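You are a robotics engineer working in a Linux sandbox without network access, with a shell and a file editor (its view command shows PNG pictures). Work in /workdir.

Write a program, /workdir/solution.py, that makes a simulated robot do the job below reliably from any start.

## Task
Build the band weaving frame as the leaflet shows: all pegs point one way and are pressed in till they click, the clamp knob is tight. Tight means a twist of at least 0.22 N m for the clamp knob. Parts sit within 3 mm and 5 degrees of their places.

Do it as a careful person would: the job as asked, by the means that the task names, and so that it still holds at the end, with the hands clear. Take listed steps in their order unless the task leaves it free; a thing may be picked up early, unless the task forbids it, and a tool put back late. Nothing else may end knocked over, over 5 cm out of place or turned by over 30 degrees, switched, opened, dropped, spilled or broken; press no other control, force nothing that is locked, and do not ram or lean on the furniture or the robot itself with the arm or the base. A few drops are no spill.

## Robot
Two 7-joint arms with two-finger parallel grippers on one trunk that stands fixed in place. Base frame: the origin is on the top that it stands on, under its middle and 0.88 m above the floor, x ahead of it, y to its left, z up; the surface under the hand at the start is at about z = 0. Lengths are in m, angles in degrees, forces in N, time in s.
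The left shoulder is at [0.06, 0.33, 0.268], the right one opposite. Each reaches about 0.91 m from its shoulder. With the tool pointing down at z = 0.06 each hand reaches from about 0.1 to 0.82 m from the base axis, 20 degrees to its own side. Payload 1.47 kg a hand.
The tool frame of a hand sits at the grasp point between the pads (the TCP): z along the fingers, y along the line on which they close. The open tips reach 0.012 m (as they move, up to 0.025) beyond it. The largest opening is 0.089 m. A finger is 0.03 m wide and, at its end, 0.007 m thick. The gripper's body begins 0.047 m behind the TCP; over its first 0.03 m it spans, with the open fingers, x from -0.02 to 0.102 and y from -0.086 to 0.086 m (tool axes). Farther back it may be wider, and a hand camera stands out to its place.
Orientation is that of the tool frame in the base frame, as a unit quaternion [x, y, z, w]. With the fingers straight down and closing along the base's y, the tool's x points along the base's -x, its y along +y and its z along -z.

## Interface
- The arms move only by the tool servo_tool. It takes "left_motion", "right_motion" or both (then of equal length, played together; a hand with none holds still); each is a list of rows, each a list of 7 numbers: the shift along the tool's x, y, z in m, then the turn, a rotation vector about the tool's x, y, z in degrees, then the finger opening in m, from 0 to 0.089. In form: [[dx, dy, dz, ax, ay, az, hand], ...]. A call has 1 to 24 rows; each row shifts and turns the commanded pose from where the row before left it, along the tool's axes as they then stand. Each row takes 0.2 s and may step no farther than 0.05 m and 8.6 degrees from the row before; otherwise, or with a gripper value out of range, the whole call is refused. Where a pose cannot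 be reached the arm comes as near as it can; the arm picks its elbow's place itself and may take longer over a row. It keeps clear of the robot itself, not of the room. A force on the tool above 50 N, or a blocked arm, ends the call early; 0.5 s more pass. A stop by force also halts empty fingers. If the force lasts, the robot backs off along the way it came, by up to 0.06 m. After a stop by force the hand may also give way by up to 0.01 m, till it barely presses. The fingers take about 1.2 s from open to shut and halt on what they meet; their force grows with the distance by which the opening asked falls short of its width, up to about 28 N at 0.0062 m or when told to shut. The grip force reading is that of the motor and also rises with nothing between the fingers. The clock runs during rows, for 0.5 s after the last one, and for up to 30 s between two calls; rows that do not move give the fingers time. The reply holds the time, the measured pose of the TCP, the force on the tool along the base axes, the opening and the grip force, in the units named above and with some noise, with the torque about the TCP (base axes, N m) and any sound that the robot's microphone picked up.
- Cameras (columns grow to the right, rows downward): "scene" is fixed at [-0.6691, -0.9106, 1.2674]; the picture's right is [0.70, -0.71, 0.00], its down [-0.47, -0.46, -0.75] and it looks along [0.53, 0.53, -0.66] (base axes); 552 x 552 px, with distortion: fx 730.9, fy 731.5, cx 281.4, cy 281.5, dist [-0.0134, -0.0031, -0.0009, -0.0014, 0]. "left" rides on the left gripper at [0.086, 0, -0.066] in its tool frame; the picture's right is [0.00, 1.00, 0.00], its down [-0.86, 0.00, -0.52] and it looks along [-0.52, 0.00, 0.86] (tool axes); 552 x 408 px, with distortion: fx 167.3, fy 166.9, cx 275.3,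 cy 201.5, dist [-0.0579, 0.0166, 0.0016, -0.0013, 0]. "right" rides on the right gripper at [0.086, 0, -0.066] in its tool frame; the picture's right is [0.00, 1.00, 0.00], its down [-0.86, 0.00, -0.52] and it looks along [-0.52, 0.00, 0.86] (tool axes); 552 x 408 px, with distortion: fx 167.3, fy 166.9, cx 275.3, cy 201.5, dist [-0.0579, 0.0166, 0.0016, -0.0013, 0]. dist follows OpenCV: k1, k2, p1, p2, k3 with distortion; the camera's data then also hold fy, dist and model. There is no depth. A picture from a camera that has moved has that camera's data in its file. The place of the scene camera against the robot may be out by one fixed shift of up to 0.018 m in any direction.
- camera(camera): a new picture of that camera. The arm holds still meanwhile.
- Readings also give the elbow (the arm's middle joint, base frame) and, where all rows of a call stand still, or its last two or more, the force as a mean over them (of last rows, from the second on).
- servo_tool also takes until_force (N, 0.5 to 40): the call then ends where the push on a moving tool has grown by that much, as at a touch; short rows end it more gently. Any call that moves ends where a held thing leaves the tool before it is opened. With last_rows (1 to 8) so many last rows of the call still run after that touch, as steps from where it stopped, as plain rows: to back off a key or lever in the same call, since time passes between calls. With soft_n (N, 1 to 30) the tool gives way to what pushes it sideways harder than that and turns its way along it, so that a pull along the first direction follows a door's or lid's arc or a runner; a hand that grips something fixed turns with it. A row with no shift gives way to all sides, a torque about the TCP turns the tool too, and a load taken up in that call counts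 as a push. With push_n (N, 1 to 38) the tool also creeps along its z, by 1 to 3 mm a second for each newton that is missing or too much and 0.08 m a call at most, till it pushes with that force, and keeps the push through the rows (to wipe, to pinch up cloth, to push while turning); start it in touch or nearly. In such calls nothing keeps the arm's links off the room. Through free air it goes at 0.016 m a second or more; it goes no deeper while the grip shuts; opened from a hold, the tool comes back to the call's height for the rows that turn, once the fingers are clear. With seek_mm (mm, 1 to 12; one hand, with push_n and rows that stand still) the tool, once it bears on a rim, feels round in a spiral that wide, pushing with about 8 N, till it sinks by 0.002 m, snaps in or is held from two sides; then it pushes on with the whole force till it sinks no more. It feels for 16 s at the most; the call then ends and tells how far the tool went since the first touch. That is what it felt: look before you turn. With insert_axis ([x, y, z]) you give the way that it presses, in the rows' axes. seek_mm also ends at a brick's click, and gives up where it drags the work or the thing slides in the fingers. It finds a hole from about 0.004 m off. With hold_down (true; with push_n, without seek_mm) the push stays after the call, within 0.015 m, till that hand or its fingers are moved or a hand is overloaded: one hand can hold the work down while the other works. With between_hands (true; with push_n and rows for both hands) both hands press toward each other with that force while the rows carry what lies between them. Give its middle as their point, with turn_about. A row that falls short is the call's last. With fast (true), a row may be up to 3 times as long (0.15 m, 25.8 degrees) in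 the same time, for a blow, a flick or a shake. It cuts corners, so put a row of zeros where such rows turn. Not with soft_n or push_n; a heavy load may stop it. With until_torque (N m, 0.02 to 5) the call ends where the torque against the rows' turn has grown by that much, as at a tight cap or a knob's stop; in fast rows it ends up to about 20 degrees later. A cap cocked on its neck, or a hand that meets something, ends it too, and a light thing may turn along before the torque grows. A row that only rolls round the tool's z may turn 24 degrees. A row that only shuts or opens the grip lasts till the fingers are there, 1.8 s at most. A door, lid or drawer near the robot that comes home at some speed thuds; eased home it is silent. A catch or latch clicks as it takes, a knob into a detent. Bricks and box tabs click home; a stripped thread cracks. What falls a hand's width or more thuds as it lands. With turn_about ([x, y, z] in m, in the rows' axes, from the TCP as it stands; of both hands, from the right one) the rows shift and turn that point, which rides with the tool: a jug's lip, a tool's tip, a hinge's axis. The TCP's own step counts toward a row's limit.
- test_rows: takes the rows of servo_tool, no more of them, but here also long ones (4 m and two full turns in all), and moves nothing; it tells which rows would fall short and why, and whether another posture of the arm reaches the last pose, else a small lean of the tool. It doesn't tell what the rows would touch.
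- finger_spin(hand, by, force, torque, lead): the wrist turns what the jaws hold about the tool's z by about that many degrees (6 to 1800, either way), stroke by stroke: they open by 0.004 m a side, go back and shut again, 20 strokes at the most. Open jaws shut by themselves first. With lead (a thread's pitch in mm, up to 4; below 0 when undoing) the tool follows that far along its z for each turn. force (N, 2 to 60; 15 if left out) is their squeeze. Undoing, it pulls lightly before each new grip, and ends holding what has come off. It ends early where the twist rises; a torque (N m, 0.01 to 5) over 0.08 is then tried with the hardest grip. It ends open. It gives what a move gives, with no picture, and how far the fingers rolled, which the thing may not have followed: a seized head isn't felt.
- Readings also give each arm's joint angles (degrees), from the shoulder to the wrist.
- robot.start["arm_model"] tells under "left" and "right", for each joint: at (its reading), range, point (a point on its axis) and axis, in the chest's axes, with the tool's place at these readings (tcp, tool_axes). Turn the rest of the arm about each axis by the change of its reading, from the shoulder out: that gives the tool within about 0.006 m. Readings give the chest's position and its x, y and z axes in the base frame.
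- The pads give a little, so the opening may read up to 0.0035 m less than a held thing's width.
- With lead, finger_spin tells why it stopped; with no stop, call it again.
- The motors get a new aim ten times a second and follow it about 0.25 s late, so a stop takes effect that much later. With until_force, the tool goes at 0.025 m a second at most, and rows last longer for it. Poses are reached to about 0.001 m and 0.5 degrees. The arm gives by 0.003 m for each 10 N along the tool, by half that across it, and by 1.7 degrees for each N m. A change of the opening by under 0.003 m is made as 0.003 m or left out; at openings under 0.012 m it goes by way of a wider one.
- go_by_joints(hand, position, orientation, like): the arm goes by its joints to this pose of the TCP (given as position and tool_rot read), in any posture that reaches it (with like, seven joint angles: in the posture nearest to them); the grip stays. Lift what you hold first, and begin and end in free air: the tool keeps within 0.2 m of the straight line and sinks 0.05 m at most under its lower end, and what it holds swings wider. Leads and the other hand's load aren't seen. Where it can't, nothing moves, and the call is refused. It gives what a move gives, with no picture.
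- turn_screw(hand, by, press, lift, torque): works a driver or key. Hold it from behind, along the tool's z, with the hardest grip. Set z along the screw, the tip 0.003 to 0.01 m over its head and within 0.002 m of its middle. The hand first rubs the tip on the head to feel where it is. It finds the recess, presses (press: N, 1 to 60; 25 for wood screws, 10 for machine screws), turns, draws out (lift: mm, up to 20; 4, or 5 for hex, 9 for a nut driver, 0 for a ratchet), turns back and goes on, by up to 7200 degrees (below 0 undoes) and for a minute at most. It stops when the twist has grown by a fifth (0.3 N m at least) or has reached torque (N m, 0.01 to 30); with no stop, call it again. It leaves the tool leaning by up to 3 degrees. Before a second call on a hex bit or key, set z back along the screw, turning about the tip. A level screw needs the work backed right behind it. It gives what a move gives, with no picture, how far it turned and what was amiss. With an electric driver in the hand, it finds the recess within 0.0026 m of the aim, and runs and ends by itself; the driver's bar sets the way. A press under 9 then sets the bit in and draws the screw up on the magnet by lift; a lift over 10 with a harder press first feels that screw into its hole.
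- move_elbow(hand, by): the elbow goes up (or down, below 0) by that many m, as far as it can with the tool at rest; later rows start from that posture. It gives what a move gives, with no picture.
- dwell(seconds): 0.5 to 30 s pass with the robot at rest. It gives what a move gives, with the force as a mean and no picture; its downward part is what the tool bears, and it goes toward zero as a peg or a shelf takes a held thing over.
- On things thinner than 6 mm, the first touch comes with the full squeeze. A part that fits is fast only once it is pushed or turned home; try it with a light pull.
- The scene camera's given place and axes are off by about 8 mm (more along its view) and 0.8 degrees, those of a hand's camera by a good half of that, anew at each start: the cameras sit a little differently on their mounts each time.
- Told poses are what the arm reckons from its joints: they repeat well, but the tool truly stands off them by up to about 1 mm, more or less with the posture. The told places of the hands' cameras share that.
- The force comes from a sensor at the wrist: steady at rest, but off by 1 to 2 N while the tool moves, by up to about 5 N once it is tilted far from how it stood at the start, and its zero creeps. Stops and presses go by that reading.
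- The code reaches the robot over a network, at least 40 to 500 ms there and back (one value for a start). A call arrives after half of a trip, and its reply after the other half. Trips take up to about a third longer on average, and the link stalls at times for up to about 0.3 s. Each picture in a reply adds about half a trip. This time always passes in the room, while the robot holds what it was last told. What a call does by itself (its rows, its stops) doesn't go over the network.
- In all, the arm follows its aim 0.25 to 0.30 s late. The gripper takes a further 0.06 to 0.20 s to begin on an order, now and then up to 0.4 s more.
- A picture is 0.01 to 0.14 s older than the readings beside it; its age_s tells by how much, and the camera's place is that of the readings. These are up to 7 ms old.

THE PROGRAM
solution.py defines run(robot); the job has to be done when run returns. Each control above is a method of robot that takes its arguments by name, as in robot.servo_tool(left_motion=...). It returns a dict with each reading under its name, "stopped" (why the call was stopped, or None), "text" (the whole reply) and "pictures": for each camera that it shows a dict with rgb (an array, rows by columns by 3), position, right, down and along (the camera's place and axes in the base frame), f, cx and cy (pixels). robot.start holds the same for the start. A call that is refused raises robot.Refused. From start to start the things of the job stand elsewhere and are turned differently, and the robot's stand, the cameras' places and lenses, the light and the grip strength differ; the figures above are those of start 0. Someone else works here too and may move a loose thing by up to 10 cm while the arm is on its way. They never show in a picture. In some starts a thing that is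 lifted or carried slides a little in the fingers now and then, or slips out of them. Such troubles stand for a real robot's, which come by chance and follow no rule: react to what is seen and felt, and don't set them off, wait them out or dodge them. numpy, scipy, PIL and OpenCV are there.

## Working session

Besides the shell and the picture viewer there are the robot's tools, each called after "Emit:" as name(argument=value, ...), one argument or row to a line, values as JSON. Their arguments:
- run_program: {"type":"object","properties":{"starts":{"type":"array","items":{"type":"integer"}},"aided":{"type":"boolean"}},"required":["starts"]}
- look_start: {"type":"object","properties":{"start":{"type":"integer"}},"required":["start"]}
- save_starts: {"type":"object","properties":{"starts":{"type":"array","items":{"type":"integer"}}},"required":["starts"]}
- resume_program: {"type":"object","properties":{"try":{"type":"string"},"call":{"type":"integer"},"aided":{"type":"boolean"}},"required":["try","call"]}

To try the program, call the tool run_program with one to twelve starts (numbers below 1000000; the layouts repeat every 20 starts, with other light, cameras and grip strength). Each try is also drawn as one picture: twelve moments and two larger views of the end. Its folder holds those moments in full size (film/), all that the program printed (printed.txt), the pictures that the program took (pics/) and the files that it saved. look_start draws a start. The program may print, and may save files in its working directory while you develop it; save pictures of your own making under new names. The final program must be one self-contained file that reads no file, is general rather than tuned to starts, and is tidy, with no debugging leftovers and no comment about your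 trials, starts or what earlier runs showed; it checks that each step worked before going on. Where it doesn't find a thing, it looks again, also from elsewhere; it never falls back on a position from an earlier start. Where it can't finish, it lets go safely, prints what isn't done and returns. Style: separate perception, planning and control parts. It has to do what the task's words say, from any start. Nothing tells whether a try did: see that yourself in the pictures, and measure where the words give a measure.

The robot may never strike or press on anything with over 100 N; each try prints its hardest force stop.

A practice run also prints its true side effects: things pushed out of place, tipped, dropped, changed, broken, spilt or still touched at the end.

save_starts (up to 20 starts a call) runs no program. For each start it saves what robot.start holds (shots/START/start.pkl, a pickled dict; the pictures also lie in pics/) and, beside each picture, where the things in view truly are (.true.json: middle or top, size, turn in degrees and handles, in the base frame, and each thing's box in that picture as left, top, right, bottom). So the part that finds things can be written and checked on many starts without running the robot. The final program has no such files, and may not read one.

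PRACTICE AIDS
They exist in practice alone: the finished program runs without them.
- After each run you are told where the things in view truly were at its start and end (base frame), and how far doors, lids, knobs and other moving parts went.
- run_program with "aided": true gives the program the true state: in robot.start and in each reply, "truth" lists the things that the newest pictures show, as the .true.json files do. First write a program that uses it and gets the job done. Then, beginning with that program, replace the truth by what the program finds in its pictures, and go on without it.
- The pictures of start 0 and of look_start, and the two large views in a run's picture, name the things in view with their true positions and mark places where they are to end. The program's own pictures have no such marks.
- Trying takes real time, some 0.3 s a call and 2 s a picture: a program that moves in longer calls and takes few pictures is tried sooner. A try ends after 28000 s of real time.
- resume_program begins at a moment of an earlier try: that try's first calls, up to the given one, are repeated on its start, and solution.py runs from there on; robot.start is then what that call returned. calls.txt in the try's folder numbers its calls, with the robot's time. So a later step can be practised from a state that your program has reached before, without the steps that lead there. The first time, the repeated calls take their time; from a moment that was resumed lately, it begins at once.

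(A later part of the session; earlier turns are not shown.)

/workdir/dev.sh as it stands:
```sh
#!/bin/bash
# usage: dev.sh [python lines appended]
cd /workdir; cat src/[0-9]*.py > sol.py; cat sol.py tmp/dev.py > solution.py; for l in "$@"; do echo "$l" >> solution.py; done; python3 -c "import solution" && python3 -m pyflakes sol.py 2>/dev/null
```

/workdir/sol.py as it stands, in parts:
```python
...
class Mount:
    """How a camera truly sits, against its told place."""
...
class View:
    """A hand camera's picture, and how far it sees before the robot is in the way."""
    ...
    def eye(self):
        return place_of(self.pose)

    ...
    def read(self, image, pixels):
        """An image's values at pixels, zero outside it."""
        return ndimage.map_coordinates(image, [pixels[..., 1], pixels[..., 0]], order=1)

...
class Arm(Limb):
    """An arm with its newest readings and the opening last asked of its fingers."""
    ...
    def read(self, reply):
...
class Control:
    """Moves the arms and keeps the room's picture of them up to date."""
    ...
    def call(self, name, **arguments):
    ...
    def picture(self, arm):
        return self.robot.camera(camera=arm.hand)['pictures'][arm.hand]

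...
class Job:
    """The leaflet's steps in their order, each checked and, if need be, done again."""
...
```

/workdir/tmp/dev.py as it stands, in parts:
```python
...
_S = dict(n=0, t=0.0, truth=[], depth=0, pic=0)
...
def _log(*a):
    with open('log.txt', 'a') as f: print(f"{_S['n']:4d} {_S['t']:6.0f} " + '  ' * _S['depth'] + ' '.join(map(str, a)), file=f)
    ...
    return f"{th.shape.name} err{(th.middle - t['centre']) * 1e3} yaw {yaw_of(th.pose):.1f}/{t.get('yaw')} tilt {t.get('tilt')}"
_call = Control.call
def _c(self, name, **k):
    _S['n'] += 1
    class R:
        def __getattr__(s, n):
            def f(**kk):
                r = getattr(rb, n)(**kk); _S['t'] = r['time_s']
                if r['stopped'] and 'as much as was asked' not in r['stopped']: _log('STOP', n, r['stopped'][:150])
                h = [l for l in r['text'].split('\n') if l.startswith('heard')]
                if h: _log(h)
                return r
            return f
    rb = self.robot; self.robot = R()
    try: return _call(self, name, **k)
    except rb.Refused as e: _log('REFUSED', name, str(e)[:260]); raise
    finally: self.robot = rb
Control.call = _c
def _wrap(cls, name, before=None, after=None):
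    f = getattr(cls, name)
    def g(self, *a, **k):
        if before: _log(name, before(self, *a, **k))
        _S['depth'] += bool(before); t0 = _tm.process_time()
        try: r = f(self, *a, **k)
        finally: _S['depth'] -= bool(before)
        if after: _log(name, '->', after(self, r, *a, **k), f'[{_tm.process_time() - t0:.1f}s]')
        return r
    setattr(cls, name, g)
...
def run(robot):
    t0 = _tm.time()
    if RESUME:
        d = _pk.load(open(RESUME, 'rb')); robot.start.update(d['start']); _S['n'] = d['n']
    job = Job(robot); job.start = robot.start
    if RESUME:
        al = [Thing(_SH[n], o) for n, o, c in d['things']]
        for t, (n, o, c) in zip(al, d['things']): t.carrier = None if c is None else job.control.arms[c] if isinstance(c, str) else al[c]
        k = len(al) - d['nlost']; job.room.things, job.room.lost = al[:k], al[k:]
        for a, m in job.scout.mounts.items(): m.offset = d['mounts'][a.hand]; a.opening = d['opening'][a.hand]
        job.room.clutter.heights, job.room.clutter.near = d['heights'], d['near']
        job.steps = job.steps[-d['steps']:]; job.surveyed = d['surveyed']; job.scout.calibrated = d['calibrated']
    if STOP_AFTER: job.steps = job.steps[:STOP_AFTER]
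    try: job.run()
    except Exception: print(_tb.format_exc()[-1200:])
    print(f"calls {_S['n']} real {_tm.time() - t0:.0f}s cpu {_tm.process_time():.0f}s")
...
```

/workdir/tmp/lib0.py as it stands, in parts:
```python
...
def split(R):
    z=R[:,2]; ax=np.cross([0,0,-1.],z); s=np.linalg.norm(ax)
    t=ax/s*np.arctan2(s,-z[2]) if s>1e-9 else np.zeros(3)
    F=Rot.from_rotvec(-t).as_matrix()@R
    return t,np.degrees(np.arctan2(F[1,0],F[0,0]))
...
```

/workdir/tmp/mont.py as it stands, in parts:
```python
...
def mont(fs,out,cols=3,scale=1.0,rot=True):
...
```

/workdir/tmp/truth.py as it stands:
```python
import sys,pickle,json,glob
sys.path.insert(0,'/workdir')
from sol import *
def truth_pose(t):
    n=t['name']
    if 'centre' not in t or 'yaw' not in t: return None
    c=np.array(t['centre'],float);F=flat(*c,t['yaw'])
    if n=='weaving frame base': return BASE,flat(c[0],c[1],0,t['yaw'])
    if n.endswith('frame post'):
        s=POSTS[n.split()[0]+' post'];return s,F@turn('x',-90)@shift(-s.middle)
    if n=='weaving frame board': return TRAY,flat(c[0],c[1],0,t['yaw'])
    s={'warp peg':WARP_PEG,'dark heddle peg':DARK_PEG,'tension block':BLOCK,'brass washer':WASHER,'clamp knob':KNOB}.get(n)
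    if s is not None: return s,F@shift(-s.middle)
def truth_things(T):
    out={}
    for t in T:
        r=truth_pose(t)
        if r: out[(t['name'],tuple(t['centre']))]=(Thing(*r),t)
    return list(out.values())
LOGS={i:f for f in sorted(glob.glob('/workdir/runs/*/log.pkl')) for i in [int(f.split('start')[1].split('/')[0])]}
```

```bash
cd /workdir && cut -c1-260 runs/024_start1/log.txt | head -150; ls runs/024_start1 | head -60
```

```text
   0      0 survey 
  24     33   take_stock -> missing [] views 5 [0.4s]
  24     33   take_stock -> missing [] views 5 [0.0s]
  55     78 survey 
  74    102   take_stock -> missing [] views 5 [0.3s]
  74    102   take_stock -> missing [] views 5 [0.0s]
 110    149   take_stock -> missing [] views 13 [5.3s]
 139    195   take_stock -> missing [] views 17 [6.6s]
 139    195 survey -> 
                base err[-0.4  0.1 -0.4] yaw 81.7/82.0 tilt 0
                leaflet@[512  50 132]
                tray@[269 309  13]
                tall post err[-83.8  86.6   1.4] yaw -82.9/-81.0 tilt 0
                short post err[ 52.1 -90.6   0.2] yaw 99.1/-83.0 tilt 0
                tension block err[-0.3 -0.2  2.2] yaw -89.1/-89.0 tilt 0
                clamp knob err[-0.2  0.1  2.6] yaw -1.7/-89.0 tilt 0
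                dark peg err[ 0.6 -0.4  2.3] yaw -89.7/-89.0 tilt 90
                warp peg err[ 0.4 -0.4  2.5] yaw -89.6/-89.0 tilt 90
                warp peg err[ 0.4 -0.9  3.1] yaw -89.9/-89.0 tilt 90
                warp peg err[-0.3 -1.5  2.8] yaw -88.3/-89.0 tilt 90
                warp peg err[ 0.4 -1.1  2.3] yaw -88.7/-89.0 tilt 90
                warp peg err[-0.1 -0.9  2.3] yaw -88.8/-89.0 tilt 90
                warp peg err[-0.5 -0.6  2.9] yaw -89.3/-89.0 tilt 90
                washer err[0.7 0.1 3.3] yaw -87.1/-89.0 tilt 0 [28.4s]
 139    195 === STEP setting the base before the robot
 139    195 first_pick -> g3 left c0.00 at[267 -30  63] z[-0.01, 0.0, -1.0] q[ 60   7   0 140   0  34 -39]  [0.5s]
 152    233 confirm True base err[-0.4  1.1 -0.6] yaw 81.7/82.0 tilt 0 ev118/123,0.86
 154    239 feel -> left left[ 0.7  0.6 -0.3] F[0.  0.1 0.4] [0.0s]
 157    244 onward -> left c1.03 at[268 -24  64] z[-0.0, -0.0, -1.0] q[ 59   6   0 141   0  33 -25] [0.0s]
 159    245 sight -> base err[-0.2  1.9 -0.4] yaw 95.0/95.0 tilt 0 ev42/42,0.79 slid[ 0.5  0.3 -0.1] [-0.1  0.2 -0.2] [0.2s]
 160    246 slide_in 
 168    257   feel -> left left[-0.1  0.2 -2. ] F[-0.2  0.2 -8.2] [0.0s]
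 168    257 slide_in -> out 0.0 F[-0.2  0.2 -8.2] [0.0s]
 170    262 feel -> left left[-0.3 -0.2 -0.4] F[-0.1  0.3  0. ] [0.0s]
 171    262 === STEP the short post
 171    262 first_pick -> g27 right c0.69 at[ 329 -315   28] z[-0.81, -0.14, -0.57] q[ 29  33 -24 120   7  84 169]  [1.1s]
 182    280 confirm True short post err[ 50.1 -90.6   0.2] yaw 99.3/-83.0 tilt 0 ev38/42,0.97
 184    286 feel -> right left[ 0.2 -0.8  0. ] F[ 1.8 -2.1 -0.2] [0.0s]
 187    291 onward -> right c0.02 at[252 -46 190] z[0.57, 0.05, -0.82] q[ 68 -32   3 160 -44  46 -84] [0.0s]
 194    302 sight -> short post err[ 62.1 192.2 159.9] yaw 94.9/-83.0 tilt 0 ev28/32,0.76 slid[ 0.1  0.3 -0.2] [-0.1 -1.1  0. ] | base err[ 0.5  1.7 -0.8] yaw 94.9/95.0 tilt 0 ev163/187,0.85 [0.3s]
 195    303 slide_in 
 203    312   feel -> right left[  0.2  -0.5 -34.3] F[-0.1  0.3  0.7] [0.0s]
 207    320   feel -> right left[ 0.4  0.1 -2.5] F[-0.5 -1.9  3.3] [0.0s]
 207    320 slide_in -> out 0.5 F[-0.5 -1.9  3.3] [0.1s]
 209    324 feel -> right left[-0.5 -1.1  1.1] F[-0.4  0.7  0.3] [0.0s]
 210    324 in_place -> True short post err[ 62.4 192.2 109.2] yaw 95.0/-83.0 tilt 0 ev26/32,0.86 [0.3s]
 210    324 === STEP the tall post
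 210    324 TROUBLE no hand can bring the tall post to its place
 210    324 survey 
 232    364   take_stock -> missing [] views 5 [0.1s]
 232    364   take_stock -> missing [] views 5 [0.1s]
 232    364   take_stock -> missing [] views 5 [0.3s]
 275    425   take_stock -> missing [] views 11 [0.9s]
 275    425 survey -> 
                base err[ 0.   0.8 -0.6] yaw 98.4/98.0 tilt 0
                leaflet@[513  50 131]
                tray@[269 310  13]
                tall post err[ -76.9 -176.5 -126.7] yaw -82.9/-82.0 tilt 90
                short post err[ 61.6 175.9 109. ] yaw 98.4/-83.0 tilt 0
                tension block err[0.1 0.2 1.6] yaw -88.8/-89.0 tilt 0
                clamp knob err[0.2 0.5 4. ] yaw -1.6/-89.0 tilt 0
                dark peg err[ 0.1 -0.9  1.7] yaw -89.5/-89.0 tilt 90
                warp peg err[ 0.5 -0.7  3.7] yaw -89.4/-89.0 tilt 90
                warp peg err[ 0.1 -1.2  2.6] yaw -88.9/-89.0 tilt 90
                warp peg err[-0.3 -1.6  2.4] yaw -88.8/-89.0 tilt 90
                warp peg err[ 0.3 -1.2  2. ] yaw -88.8/-89.0 tilt 90
                warp peg err[ 0.4 -1.   1.6] yaw -88.7/-89.0 tilt 90
                warp peg err[-0.1 -0.6  2.6] yaw -89.5/-89.0 tilt 90
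                washer err[0.6 0.  3.9] yaw -85.1/-89.0 tilt 0 [9.9s]
 275    425 === STEP the tall post
 275    425 TROUBLE no hand can bring the tall post to its place
 275    425 survey 
 298    465   take_stock -> missing [] views 5 [0.1s]
 298    465   take_stock -> missing [] views 5 [0.1s]
 298    465   take_stock -> missing [] views 5 [0.3s]
 340    526   take_stock -> missing [] views 11 [0.8s]
 340    526 survey -> 
                base err[-0.4  0.5 -0.9] yaw 98.4/98.0 tilt 0
                leaflet@[513  50 131]
                tray@[269 309  13]
                tall post err[ -77.9 -176.4 -126. ] yaw -83.0/-82.0 tilt 90
                short post err[ 61.3 175.6 108.8] yaw 98.4/-83.0 tilt 0
                tension block err[-0.1 -0.2  1.5] yaw -88.8/-89.0 tilt 0
                clamp knob err[-0.   0.9  3.8] yaw -1.6/-89.0 tilt 0
                dark peg err[ 0.4 -0.8  2.1] yaw -89.5/-89.0 tilt 90
                warp peg err[ 0.5 -0.5  3.3] yaw -89.4/-89.0 tilt 90
                warp peg err[-0.  -1.2  2.9] yaw -89.3/-89.0 tilt 90
                warp peg err[-0.4 -1.4  2.5] yaw -88.8/-89.0 tilt 90
                warp peg err[ 0.4 -0.9  1.6] yaw -88.9/-89.0 tilt 90
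                warp peg err[ 0.5 -0.5  0.8] yaw -88.8/-89.0 tilt 90
                warp peg err[-0.3 -0.5  2.1] yaw -89.3/-89.0 tilt 90
                washer err[0.7 0.1 3.5] yaw -84.3/-89.0 tilt 0 [9.6s]
 340    526 === STEP the tall post
 340    526 TROUBLE no hand can bring the tall post to its place
 340    526 survey 
 364    568   take_stock -> missing [] views 5 [0.1s]
 364    568   take_stock -> missing [] views 5 [0.1s]
 364    568   take_stock -> missing [] views 5 [0.3s]
 406    627   take_stock -> missing [] views 11 [0.8s]
 406    627 survey -> 
                base err[-0.2  0.6 -0.9] yaw 98.4/98.0 tilt 0
                leaflet@[513  50 130]
                tray@[269 309  13]
                tall post err[ -77.9 -176.5 -126.2] yaw -83.0/-82.0 tilt 90
                short post err[ 61.6 175.6 108.8] yaw 98.4/-83.0 tilt 0
                tension block err[-0.1  0.1  1.2] yaw -88.9/-89.0 tilt 0
                clamp knob err[0.4 1.  4.2] yaw -1.5/-89.0 tilt 0
                dark peg err[ 0.7 -0.9  2.2] yaw -89.5/-89.0 tilt 90
                warp peg err[ 0.5 -0.5  2.6] yaw -89.4/-89.0 tilt 90
                warp peg err[ 0.1 -1.   2.3] yaw -89.1/-89.0 tilt 90
                warp peg err[-0.5 -1.3  2. ] yaw -88.3/-89.0 tilt 90
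                warp peg err[ 0.1 -1.1  1.8] yaw -88.8/-89.0 tilt 90
                warp peg err[ 0.3 -0.5  0.6] yaw -89.0/-89.0 tilt 90
                warp peg err[-0.4 -0.6  2.5] yaw -89.5/-89.0 tilt 90
                washer err[0.2 0.1 2.3] yaw -82.5/-89.0 tilt 0 [10.0s]
 406    627 === STEP the tall post
 406    627 TROUBLE no hand can bring the tall post to its place
 406    627 survey 
 429    667   take_stock -> missing [] views 5 [0.1s]
 429    667   take_stock -> missing [] views 5 [0.1s]
 429    667   take_stock -> missing [] views 5 [0.3s]
 471    725   take_stock -> missing [] views 11 [0.8s]
 471    725 survey -> 
                base err[-0.2  0.4 -0.6] yaw 98.4/98.0 tilt 0
                leaflet@[513  50 130]
                tray@[269 309  13]
                tall post err[ -77.9 -176.5 -126.5] yaw -83.1/-82.0 tilt 90
                short post err[ 61.6 175.5 109.1] yaw 98.4/-83.0 tilt 0
                tension block err[0.2 0.2 2.4] yaw -88.8/-89.0 tilt 0
                clamp knob err[0.2 0.7 3.6] yaw -1.6/-89.0 tilt 0
                dark peg err[ 0.7 -0.7  1.8] yaw -89.4/-89.0 tilt 90
                warp peg err[ 0.8 -0.5  3.4] yaw -89.5/-89.0 tilt 90
                warp peg err[ 0.2 -1.1  2.6] yaw -89.2/-89.0 tilt 90
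                warp peg err[-0.2 -1.4  2.4] yaw -88.9/-89.0 tilt 90
                warp peg err[ 0.8 -0.7  0.9] yaw -88.9/-89.0 tilt 90
                warp peg err[ 0.5 -0.8  1.2] yaw -88.8/-89.0 tilt 90
                warp peg err[-0.2 -0.5  2.8] yaw -89.5/-89.0 tilt 90
                washer err[0.8 0.1 2.6] yaw -85.9/-89.0 tilt 0 [9.5s]
 471    725 === STEP the tall post
 471    725 TROUBLE no hand can bring the tall post to its place
 471    725 survey 
 494    764   take_stock -> missing [] views 5 [0.1s]
 494    764   take_stock -> missing [] views 5 [0.1s]
 494    764   take_stock -> missing [] views 5 [0.3s]
 535    823   take_stock -> missing ['tall post'] views 11 [3.9s]
 540    834   REFUSED go_by_joints it found no way there; nothing moved
calls.txt
film
film.png
log.txt
o0152_pick.jpg
o0159_sight.jpg
o0182_pick.jpg
o0194_sight.jpg
o0210_check.jpg
pics
printed.txt
s0139.pkl
s0171.pkl
s0210.pkl
s0275.pkl
s0340.pkl
s0406.pkl
s0471.pkl
solution.py
```

View /workdir/runs/024_start1/film.png

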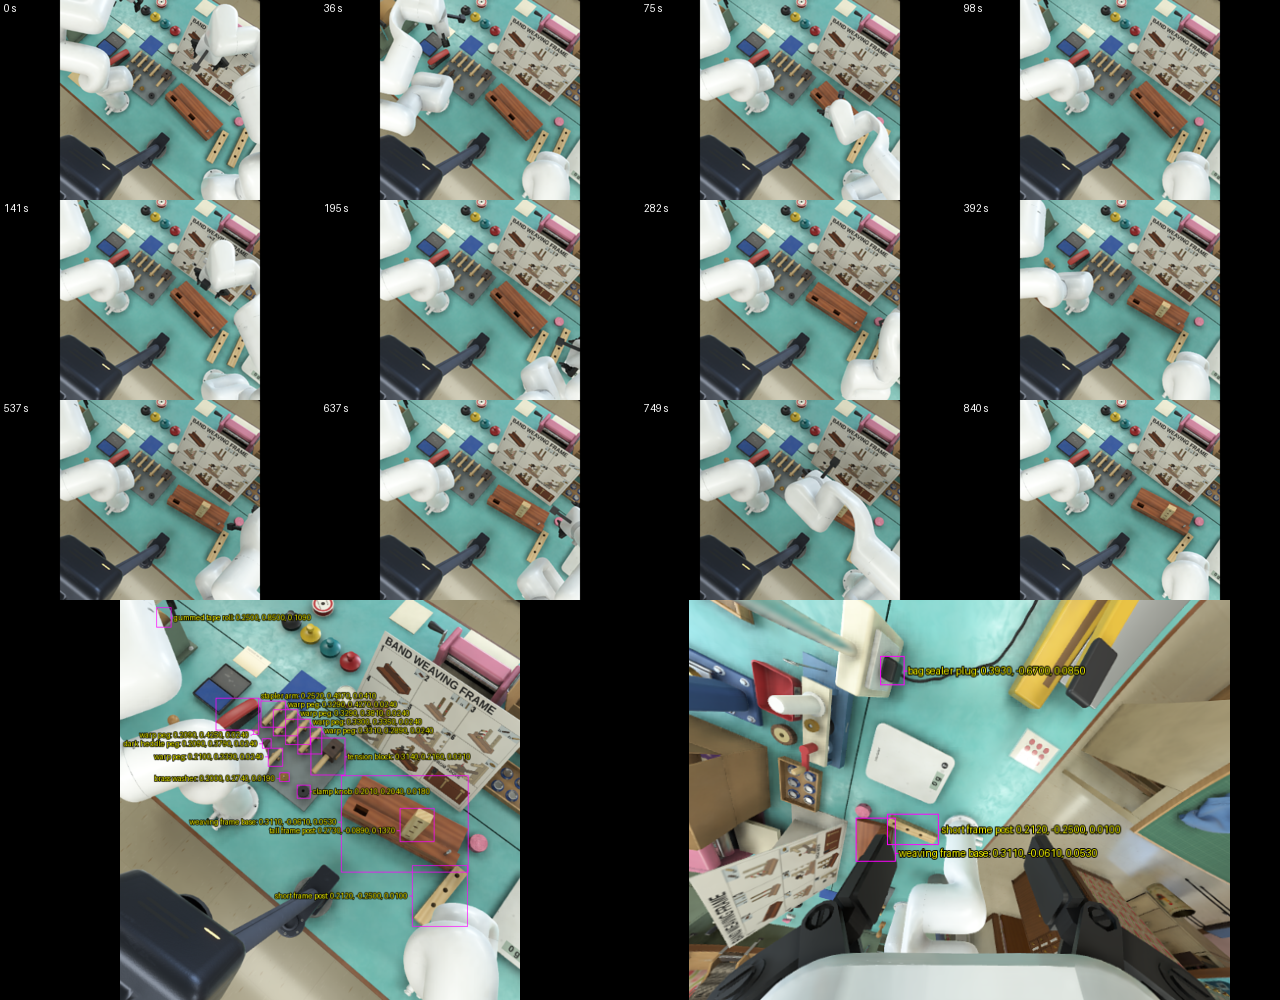

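```bash
cd /workdir/runs/024_start1 && ls pics | wc -l; ls pics | head -8; awk '{print $2,$3}' calls.txt | head -5; head -60 calls.txt | cut -c1-150; cat calls.txt | grep -o -E 'servo_tool|go_by_joints|camera' | sort | uniq -c; ls -la --time-style=full-iso pics | awk '{print $7,$9}' | head -30
```

```text
188
000_left.json
000_left.png
000_right.json
000_right.png
000_scene.json
000_scene.png
009_right.json
009_right.png
2.2 s
4.0 s
5.7 s
8.1 s
9.7 s
1 2.2 s go_by_joints
2 4.0 s go_by_joints
3 5.7 s go_by_joints
4 8.1 s go_by_joints
5 9.7 s go_by_joints
6 12.0 s go_by_joints
7 12.0 s camera
8 13.8 s go_by_joints
9 15.1 s go_by_joints
10 16.5 s go_by_joints
11 16.6 s camera
12 18.5 s go_by_joints
13 18.6 s camera
14 20.5 s go_by_joints
15 20.5 s camera
16 23.5 s go_by_joints
17 24.9 s go_by_joints
18 26.4 s go_by_joints
19 27.7 s go_by_joints
20 28.9 s go_by_joints
21 30.3 s go_by_joints
22 31.7 s go_by_joints
23 33.0 s go_by_joints
24 33.1 s camera
25 36.5 s go_by_joints
26 37.9 s go_by_joints
27 39.2 s go_by_joints
28 40.4 s go_by_joints
29 40.5 s camera
30 42.3 s go_by_joints
31 43.9 s go_by_joints
32 43.9 s camera
33 45.8 s go_by_joints
34 45.9 s camera
35 48.1 s go_by_joints
36 48.1 s camera
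37 50.0 s go_by_joints
38 52.3 s go_by_joints
39 54.6 s go_by_joints
40 57.0 s go_by_joints
41 59.5 s go_by_joints
42 61.4 s go_by_joints
43 63.6 s go_by_joints
44 65.0 s go_by_joints
45 66.3 s go_by_joints
46 66.3 s camera
47 69.2 s go_by_joints
48 70.9 s go_by_joints
49 71.0 s camera
50 73.0 s go_by_joints
51 73.0 s camera
52 75.0 s go_by_joints
53 76.5 s go_by_joints
54 78.0 s go_by_joints
55 78.1 s camera
56 80.0 s go_by_joints
57 81.4 s go_by_joints
58 81.4 s camera
59 83.4 s go_by_joints
60 84.9 s go_by_joints
     91 camera
    412 go_by_joints
     40 servo_tool
 
13:46:29.051055014 .
13:47:11.347160338 ..
00:00:00.000000000 000_left.json
00:00:00.000000000 000_left.png
00:00:00.000000000 000_right.json
00:00:00.000000000 000_right.png
00:00:00.000000000 000_scene.json
00:00:00.000000000 000_scene.png
00:00:00.000000000 009_right.json
00:00:00.000000000 009_right.png
00:00:00.000000000 013_right.json
00:00:00.000000000 013_right.png
00:00:00.000000000 016_right.json
00:00:00.000000000 016_right.png
00:00:00.000000000 018_right.json
00:00:00.000000000 018_right.png
00:00:00.000000000 029_left.json
00:00:00.000000000 029_left.png
00:00:00.000000000 035_left.json
00:00:00.000000000 035_left.png
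00:00:00.000000000 039_left.json
00:00:00.000000000 039_left.png
00:00:00.000000000 041_left.json
00:00:00.000000000 041_left.png
00:00:00.000000000 044_left.json
00:00:00.000000000 044_left.png
00:00:00.000000000 056_right.json
00:00:00.000000000 056_right.png
00:00:00.000000000 060_right.json
```

```bash
cd /workdir; cat tmp/mont.py; sed -n 1,60p tmp/pt.py
```

```text
import sys,glob,cv2,numpy as np
def mont(fs,out,cols=3,scale=1.0,rot=True):
    ims=[]
    for f in fs:
        im=cv2.imread(f) if isinstance(f,str) else f
        if rot and im.shape[0]==408: im=im[::-1,::-1].copy()
        if scale!=1: im=cv2.resize(im,None,fx=scale,fy=scale,interpolation=cv2.INTER_CUBIC)
        if isinstance(f,str): cv2.putText(im,f.split('/')[-1][:-4],(5,18),0,0.6,(0,255,255),2)
        ims.append(im)
    H=max(i.shape[0] for i in ims);W=max(i.shape[1] for i in ims)
    rows=(len(ims)+cols-1)//cols
    M=np.zeros((rows*H,cols*W,3),np.uint8)
    for k,im in enumerate(ims): M[k//cols*H:k//cols*H+im.shape[0],k%cols*W:k%cols*W+im.shape[1]]=im
    cv2.imwrite(out,M)
if __name__=='__main__':
    mont(sys.argv[3:],sys.argv[1],int(sys.argv[2]),rot=False)
import sys,time; sys.path.insert(0,'/workdir/tmp')
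from truth import *
from mont import mont
np.set_printoptions(precision=1,suppress=True,linewidth=200)
def load_views(i):
    log=pickle.load(open(LOGS[i],'rb'));st=pickle.load(open(f'/workdir/shots/{i%20}/start.pkl','rb'))
    ch={h:Chain(st,h) for h in HANDS};M={h:Mount(np.eye(4)) for h in HANDS};V=[]
    for l in log:
        limbs={h:Limb(ch[h],*l['limbs'][h]) for h in HANDS}
        v=View(l['pic'],M[l['hand']],limbs[l['hand']],limbs);v.tag=l['tag'];v.hand=l['hand'];v.rgb=l['pic']['rgb'];V.append(v)
    return V,M,truth_things([t for l in log for t in l['truth']])
def err(th,T):
    c=[t for t,_ in T if t.shape is th.shape]
    if not c: return f'{th.middle.round(3).tolist()} yaw {yaw_of(th.pose):.1f}'
    t=min(c,key=lambda t:np.linalg.norm(t.middle-th.middle))
    return f'{(th.middle-t.middle)*1e3} {np.degrees(turn_between(t.pose,th.pose))}'
def draw(v,things,scale=1.5,mask=False):
    im=v.rgb[:,:,::-1].copy()
    if mask: im[v.depth<1]=im[v.depth<1]//2+np.array([0,0,100],np.uint8)
    im=cv2.resize(im,None,fx=scale,fy=scale,interpolation=cv2.INTER_CUBIC)
    for th in things:
        loc,px,n,ok=v.find_edges(th,things,1.5);uv=v.project(apply(th.pose,loc))
        for u,o in zip(uv,ok): cv2.circle(im,tuple(np.round(((u+.5)*scale-.5)*8).astype(int)),9,(255,0,0) if o else (0,0,255),-1,cv2.LINE_AA,3)
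    return im[:int(340*scale)]
def sc(th,V,things): return round(evidence(th,best_views(V,th,3),things).agreement,2)
def perceive(i,say=print):
    V,M,T=load_views(i)
    S=[v for v in V if v.tag in('survey','start')];W=(0.1,0.45,-0.6,0.65);things=[]
    base=search(BASE,S,[],W,view_count=1);things.append(base)
    C=[v for v in V if v.tag=='cal']
    fit(C,things,[play_of(base,(.01,.01,.001,.2,.2,3))]+[(m,None,MOUNT_PLAY) for m in M.values()],(12,9,7,5,4,3,2,1.5,1.5))
    for shape,win,floors,spread,n in [(LEAFLET,(0.35,0.7,-0.4,0.4),[0],ON_ITS_FLOOR,8),(TRAY,W,[0],ON_ITS_FLOOR,4),(POSTS['tall post'],W,[0],ON_ITS_FLOOR,10),(POSTS['short post'],W,[0],ON_ITS_FLOOR,10),(BLOCK,W,[0,.01],ANYHOW,6),(KNOB,W,[0.004],ANYHOW,6),(WASHER,W,[0.012],ANYHOW,6),(DARK_PEG,W,[0.012],ANYHOW,6)]:
        th=search(shape,V,things,win,floors,spread)
        if th: things.append(th)
        else: say('missing',shape.name)
    fit([v for v in V if v.tag!='start'],things,[play_of(t,(.003,.003,.001,.3,.3,2)) for t in things if t.shape is not LEAFLET]+[(m,None,MOUNT_PLAY) for m in M.values()],(3,2,1.5))
    for th in things[1:2]+things[-2:-1]: say('  ',th.shape.name,sc(th,V,things),err(th,T))
    return V,M,T,things
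if __name__=='__main__':
  ims=[]
  for i in map(int,sys.argv[1:]):
    print('==',i);V,M,T,things=perceive(i)
    t0=time.time();cl=Clutter({});cl.carve(V,things);print('carve',round(time.time()-t0,1))
    im=cv2.applyColorMap(np.clip(cl.heights/0.15*255,0,255).astype(np.uint8),cv2.COLORMAP_TURBO)[::-1,::-1];ims.append(cv2.resize(im,None,fx=4,fy=4,interpolation=0))
  mont(ims,'/workdir/tmp/a.png',2,rot=False)
```

```bash
cd /workdir/runs/024_start1 && df -h /workdir | tail -1; cat pics/009_right.json | head -c 600; echo; fs=$(ls pics/*.png | grep -v 000_ | sed -n 1,14p); python3 - $fs <<'E'
import sys; sys.path.insert(0,'/workdir/tmp')
from mont import mont
mont(sys.argv[1:],'/workdir/tmp/a.png',4,0.75)
E
```

```text
/dev/vda        252G  1.8G   80G   3% /
{"position": [0.3139, -0.3603, 0.428], "right": [0.0009, -1.0, 0.002], "down": [-0.9, 0.0001, 0.436], "along": [-0.436, -0.0022, -0.9], "f": 167.3, "cx": 275.3, "cy": 201.5, "fy": 166.9, "dist": [-0.0579, 0.0166, 0.0016, -0.0013, 0], "model": "radial", "age_s": 0.041}
```

View /workdir/tmp/a.png

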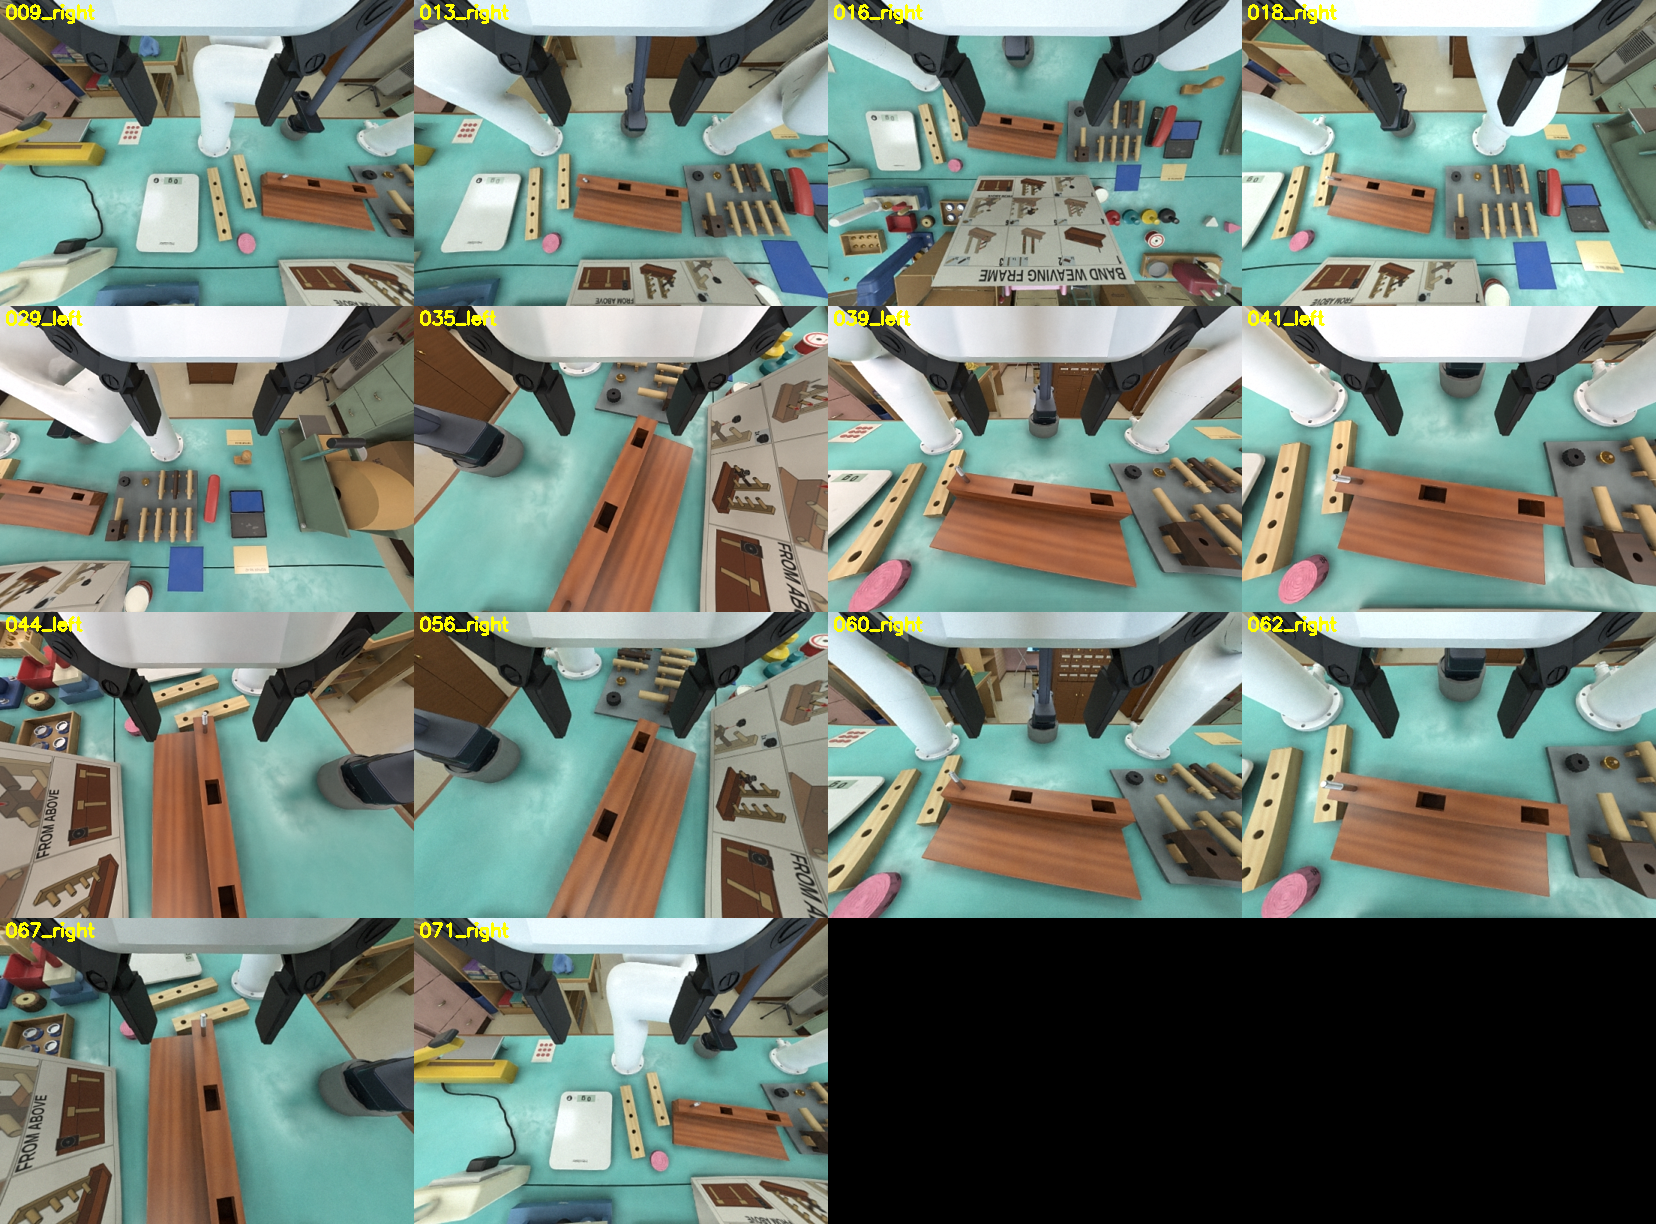

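```bash
cd /workdir && python3 - <<'E'
p='tmp/dev.py'; s=open(p).read()
a=s.index("_call = Control.call"); b=s.index("def _wrap(")
s=s[:a]+'''class _Rec:
    """Counts, logs and records every call."""
    def __init__(self, robot):
        self.robot, self.start, self.Refused = robot, robot.start, robot.Refused
        self.save('start', {}, robot.start)
    def save(self, name, kw, r):
        if not RECORD: return
        if isinstance(r, dict):
            r = dict(r); r['pictures'] = {k: dict(p, rgb=cv2.imencode('.png', np.ascontiguousarray(p['rgb']))[1]) for k, p in (r.get('pictures') or {}).items()}
        with open('rec.pkl', 'ab') as f: _pk.dump((_S['n'], name, kw, r), f)
    def __getattr__(self, n):
        def f(**kk):
            _S['n'] += 1
            try: r = getattr(self.robot, n)(**kk)
            except self.Refused as e: _log('REFUSED', n, str(e)[:260]); self.save(n, kk, str(e)); raise
            self.save(n, kk, r); _S['t'] = r.get('time_s', _S['t'])
            if r.get('truth') and n == 'camera': _S['truth'] = r['truth']
            if r.get('stopped') and 'as much as was asked' not in r['stopped']: _log('STOP', n, r['stopped'][:150])
            h = [l for l in r.get('text', '').split('\\n') if l.startswith('heard')]
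            if h: _log(h)
            return r
        return f
RECORD = True
'''+s[b:]
s=s.replace("""    _S['n'] += 1
    r = self.control.robot.camera(camera=arm.hand); pic = r['pictures'][arm.hand]
    if r.get('truth'):
        _S['truth'] = r['truth']
""","""    pic = self.control.picture(arm)
""")
s=s.replace("    job = Job(robot); job.start = robot.start","    job = Job(_Rec(robot)); job.start = robot.start; _S['job'] = job")
open(p,'w').write(s)
E
cat > tmp/rep.py <<'E'
"""Offline replay of a recorded run: rep.load(dir) -> records; rep.views(dir); rep.replay(dir, upto)"""
import sys,os,pickle,types,cv2,numpy as np
sys.path.insert(0,'/workdir/tmp')
def module():
    src=''.join(open('/workdir/src/'+f).read() for f in sorted(os.listdir('/workdir/src')) if f[0].isdigit())+open('/workdir/tmp/dev.py').read()
    open('/workdir/tmp/devsol.py','w').write(src)
    import devsol; devsol.RECORD=False; return devsol
def load(d):
    out=[]
    with open(f'/workdir/runs/{d}/rec.pkl','rb') as f:
        while True:
            try: n,name,kw,r=pickle.load(f)
            except EOFError: break
            if isinstance(r,dict):
                for p in r['pictures'].values(): p['rgb']=cv2.imdecode(p['rgb'],1)
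            out.append((n,name,kw,r))
    return out
class End(BaseException): pass
class Fake:
    class Refused(Exception): pass
    def __init__(s,rec,upto): s.rec=rec; s.start=rec[0][3]; s.k=0; s.upto=upto
    def __getattr__(s,name):
        def f(**kw):
            s.k+=1
            if s.k>=len(s.rec) or s.rec[s.k][0]>s.upto: raise End('end')
            n,nm,k0,r=s.rec[s.k]
            if nm!=name or k0.get('camera')!=kw.get('camera') or k0.get('hand')!=kw.get('hand'): raise End(f'diverged at {n}: {name} vs {nm}')
            if isinstance(r,str): raise s.Refused(r)
            return r
        return f
def replay(M,d,upto=10**9,resume=None):
    os.makedirs('/workdir/tmp/rep',exist_ok=True); os.chdir('/workdir/tmp/rep'); os.system('rm -f *')
    M._S.update(n=0,depth=0); M.RESUME=resume
    try: M.run(Fake(load(d),upto))
    except End as e: print(e)
    return M._S['job']
def views(M,d,mounts=None):
    rec=load(d); st=rec[0][3]
    if 'arm_model' not in st: st=dict(pickle.load(open(f"/workdir/shots/{int(d.split('start')[1])%20}/start.pkl",'rb')),**st)
    arms={h:M.Arm(st,h) for h in M.HANDS}; mounts=mounts or {h:M.Mount(np.eye(4)) for h in M.HANDS}; V=[]
    for n,name,kw,r in rec[1:]:
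        if name=='camera':
            h=kw['camera']; v=M.View(r['pictures'][h],mounts[h],arms[h],arms); v.n=n; v.hand=h; v.rgb=r['pictures'][h]['rgb']; v.truth=r.get('truth'); v.tool=arms[h].pose; V.append(v)
        elif isinstance(r,dict):
            for a in arms.values(): a.read(r)
    return V,mounts,arms
E
./dev.sh STOP_AFTER=1
```

```text
(no output)
```

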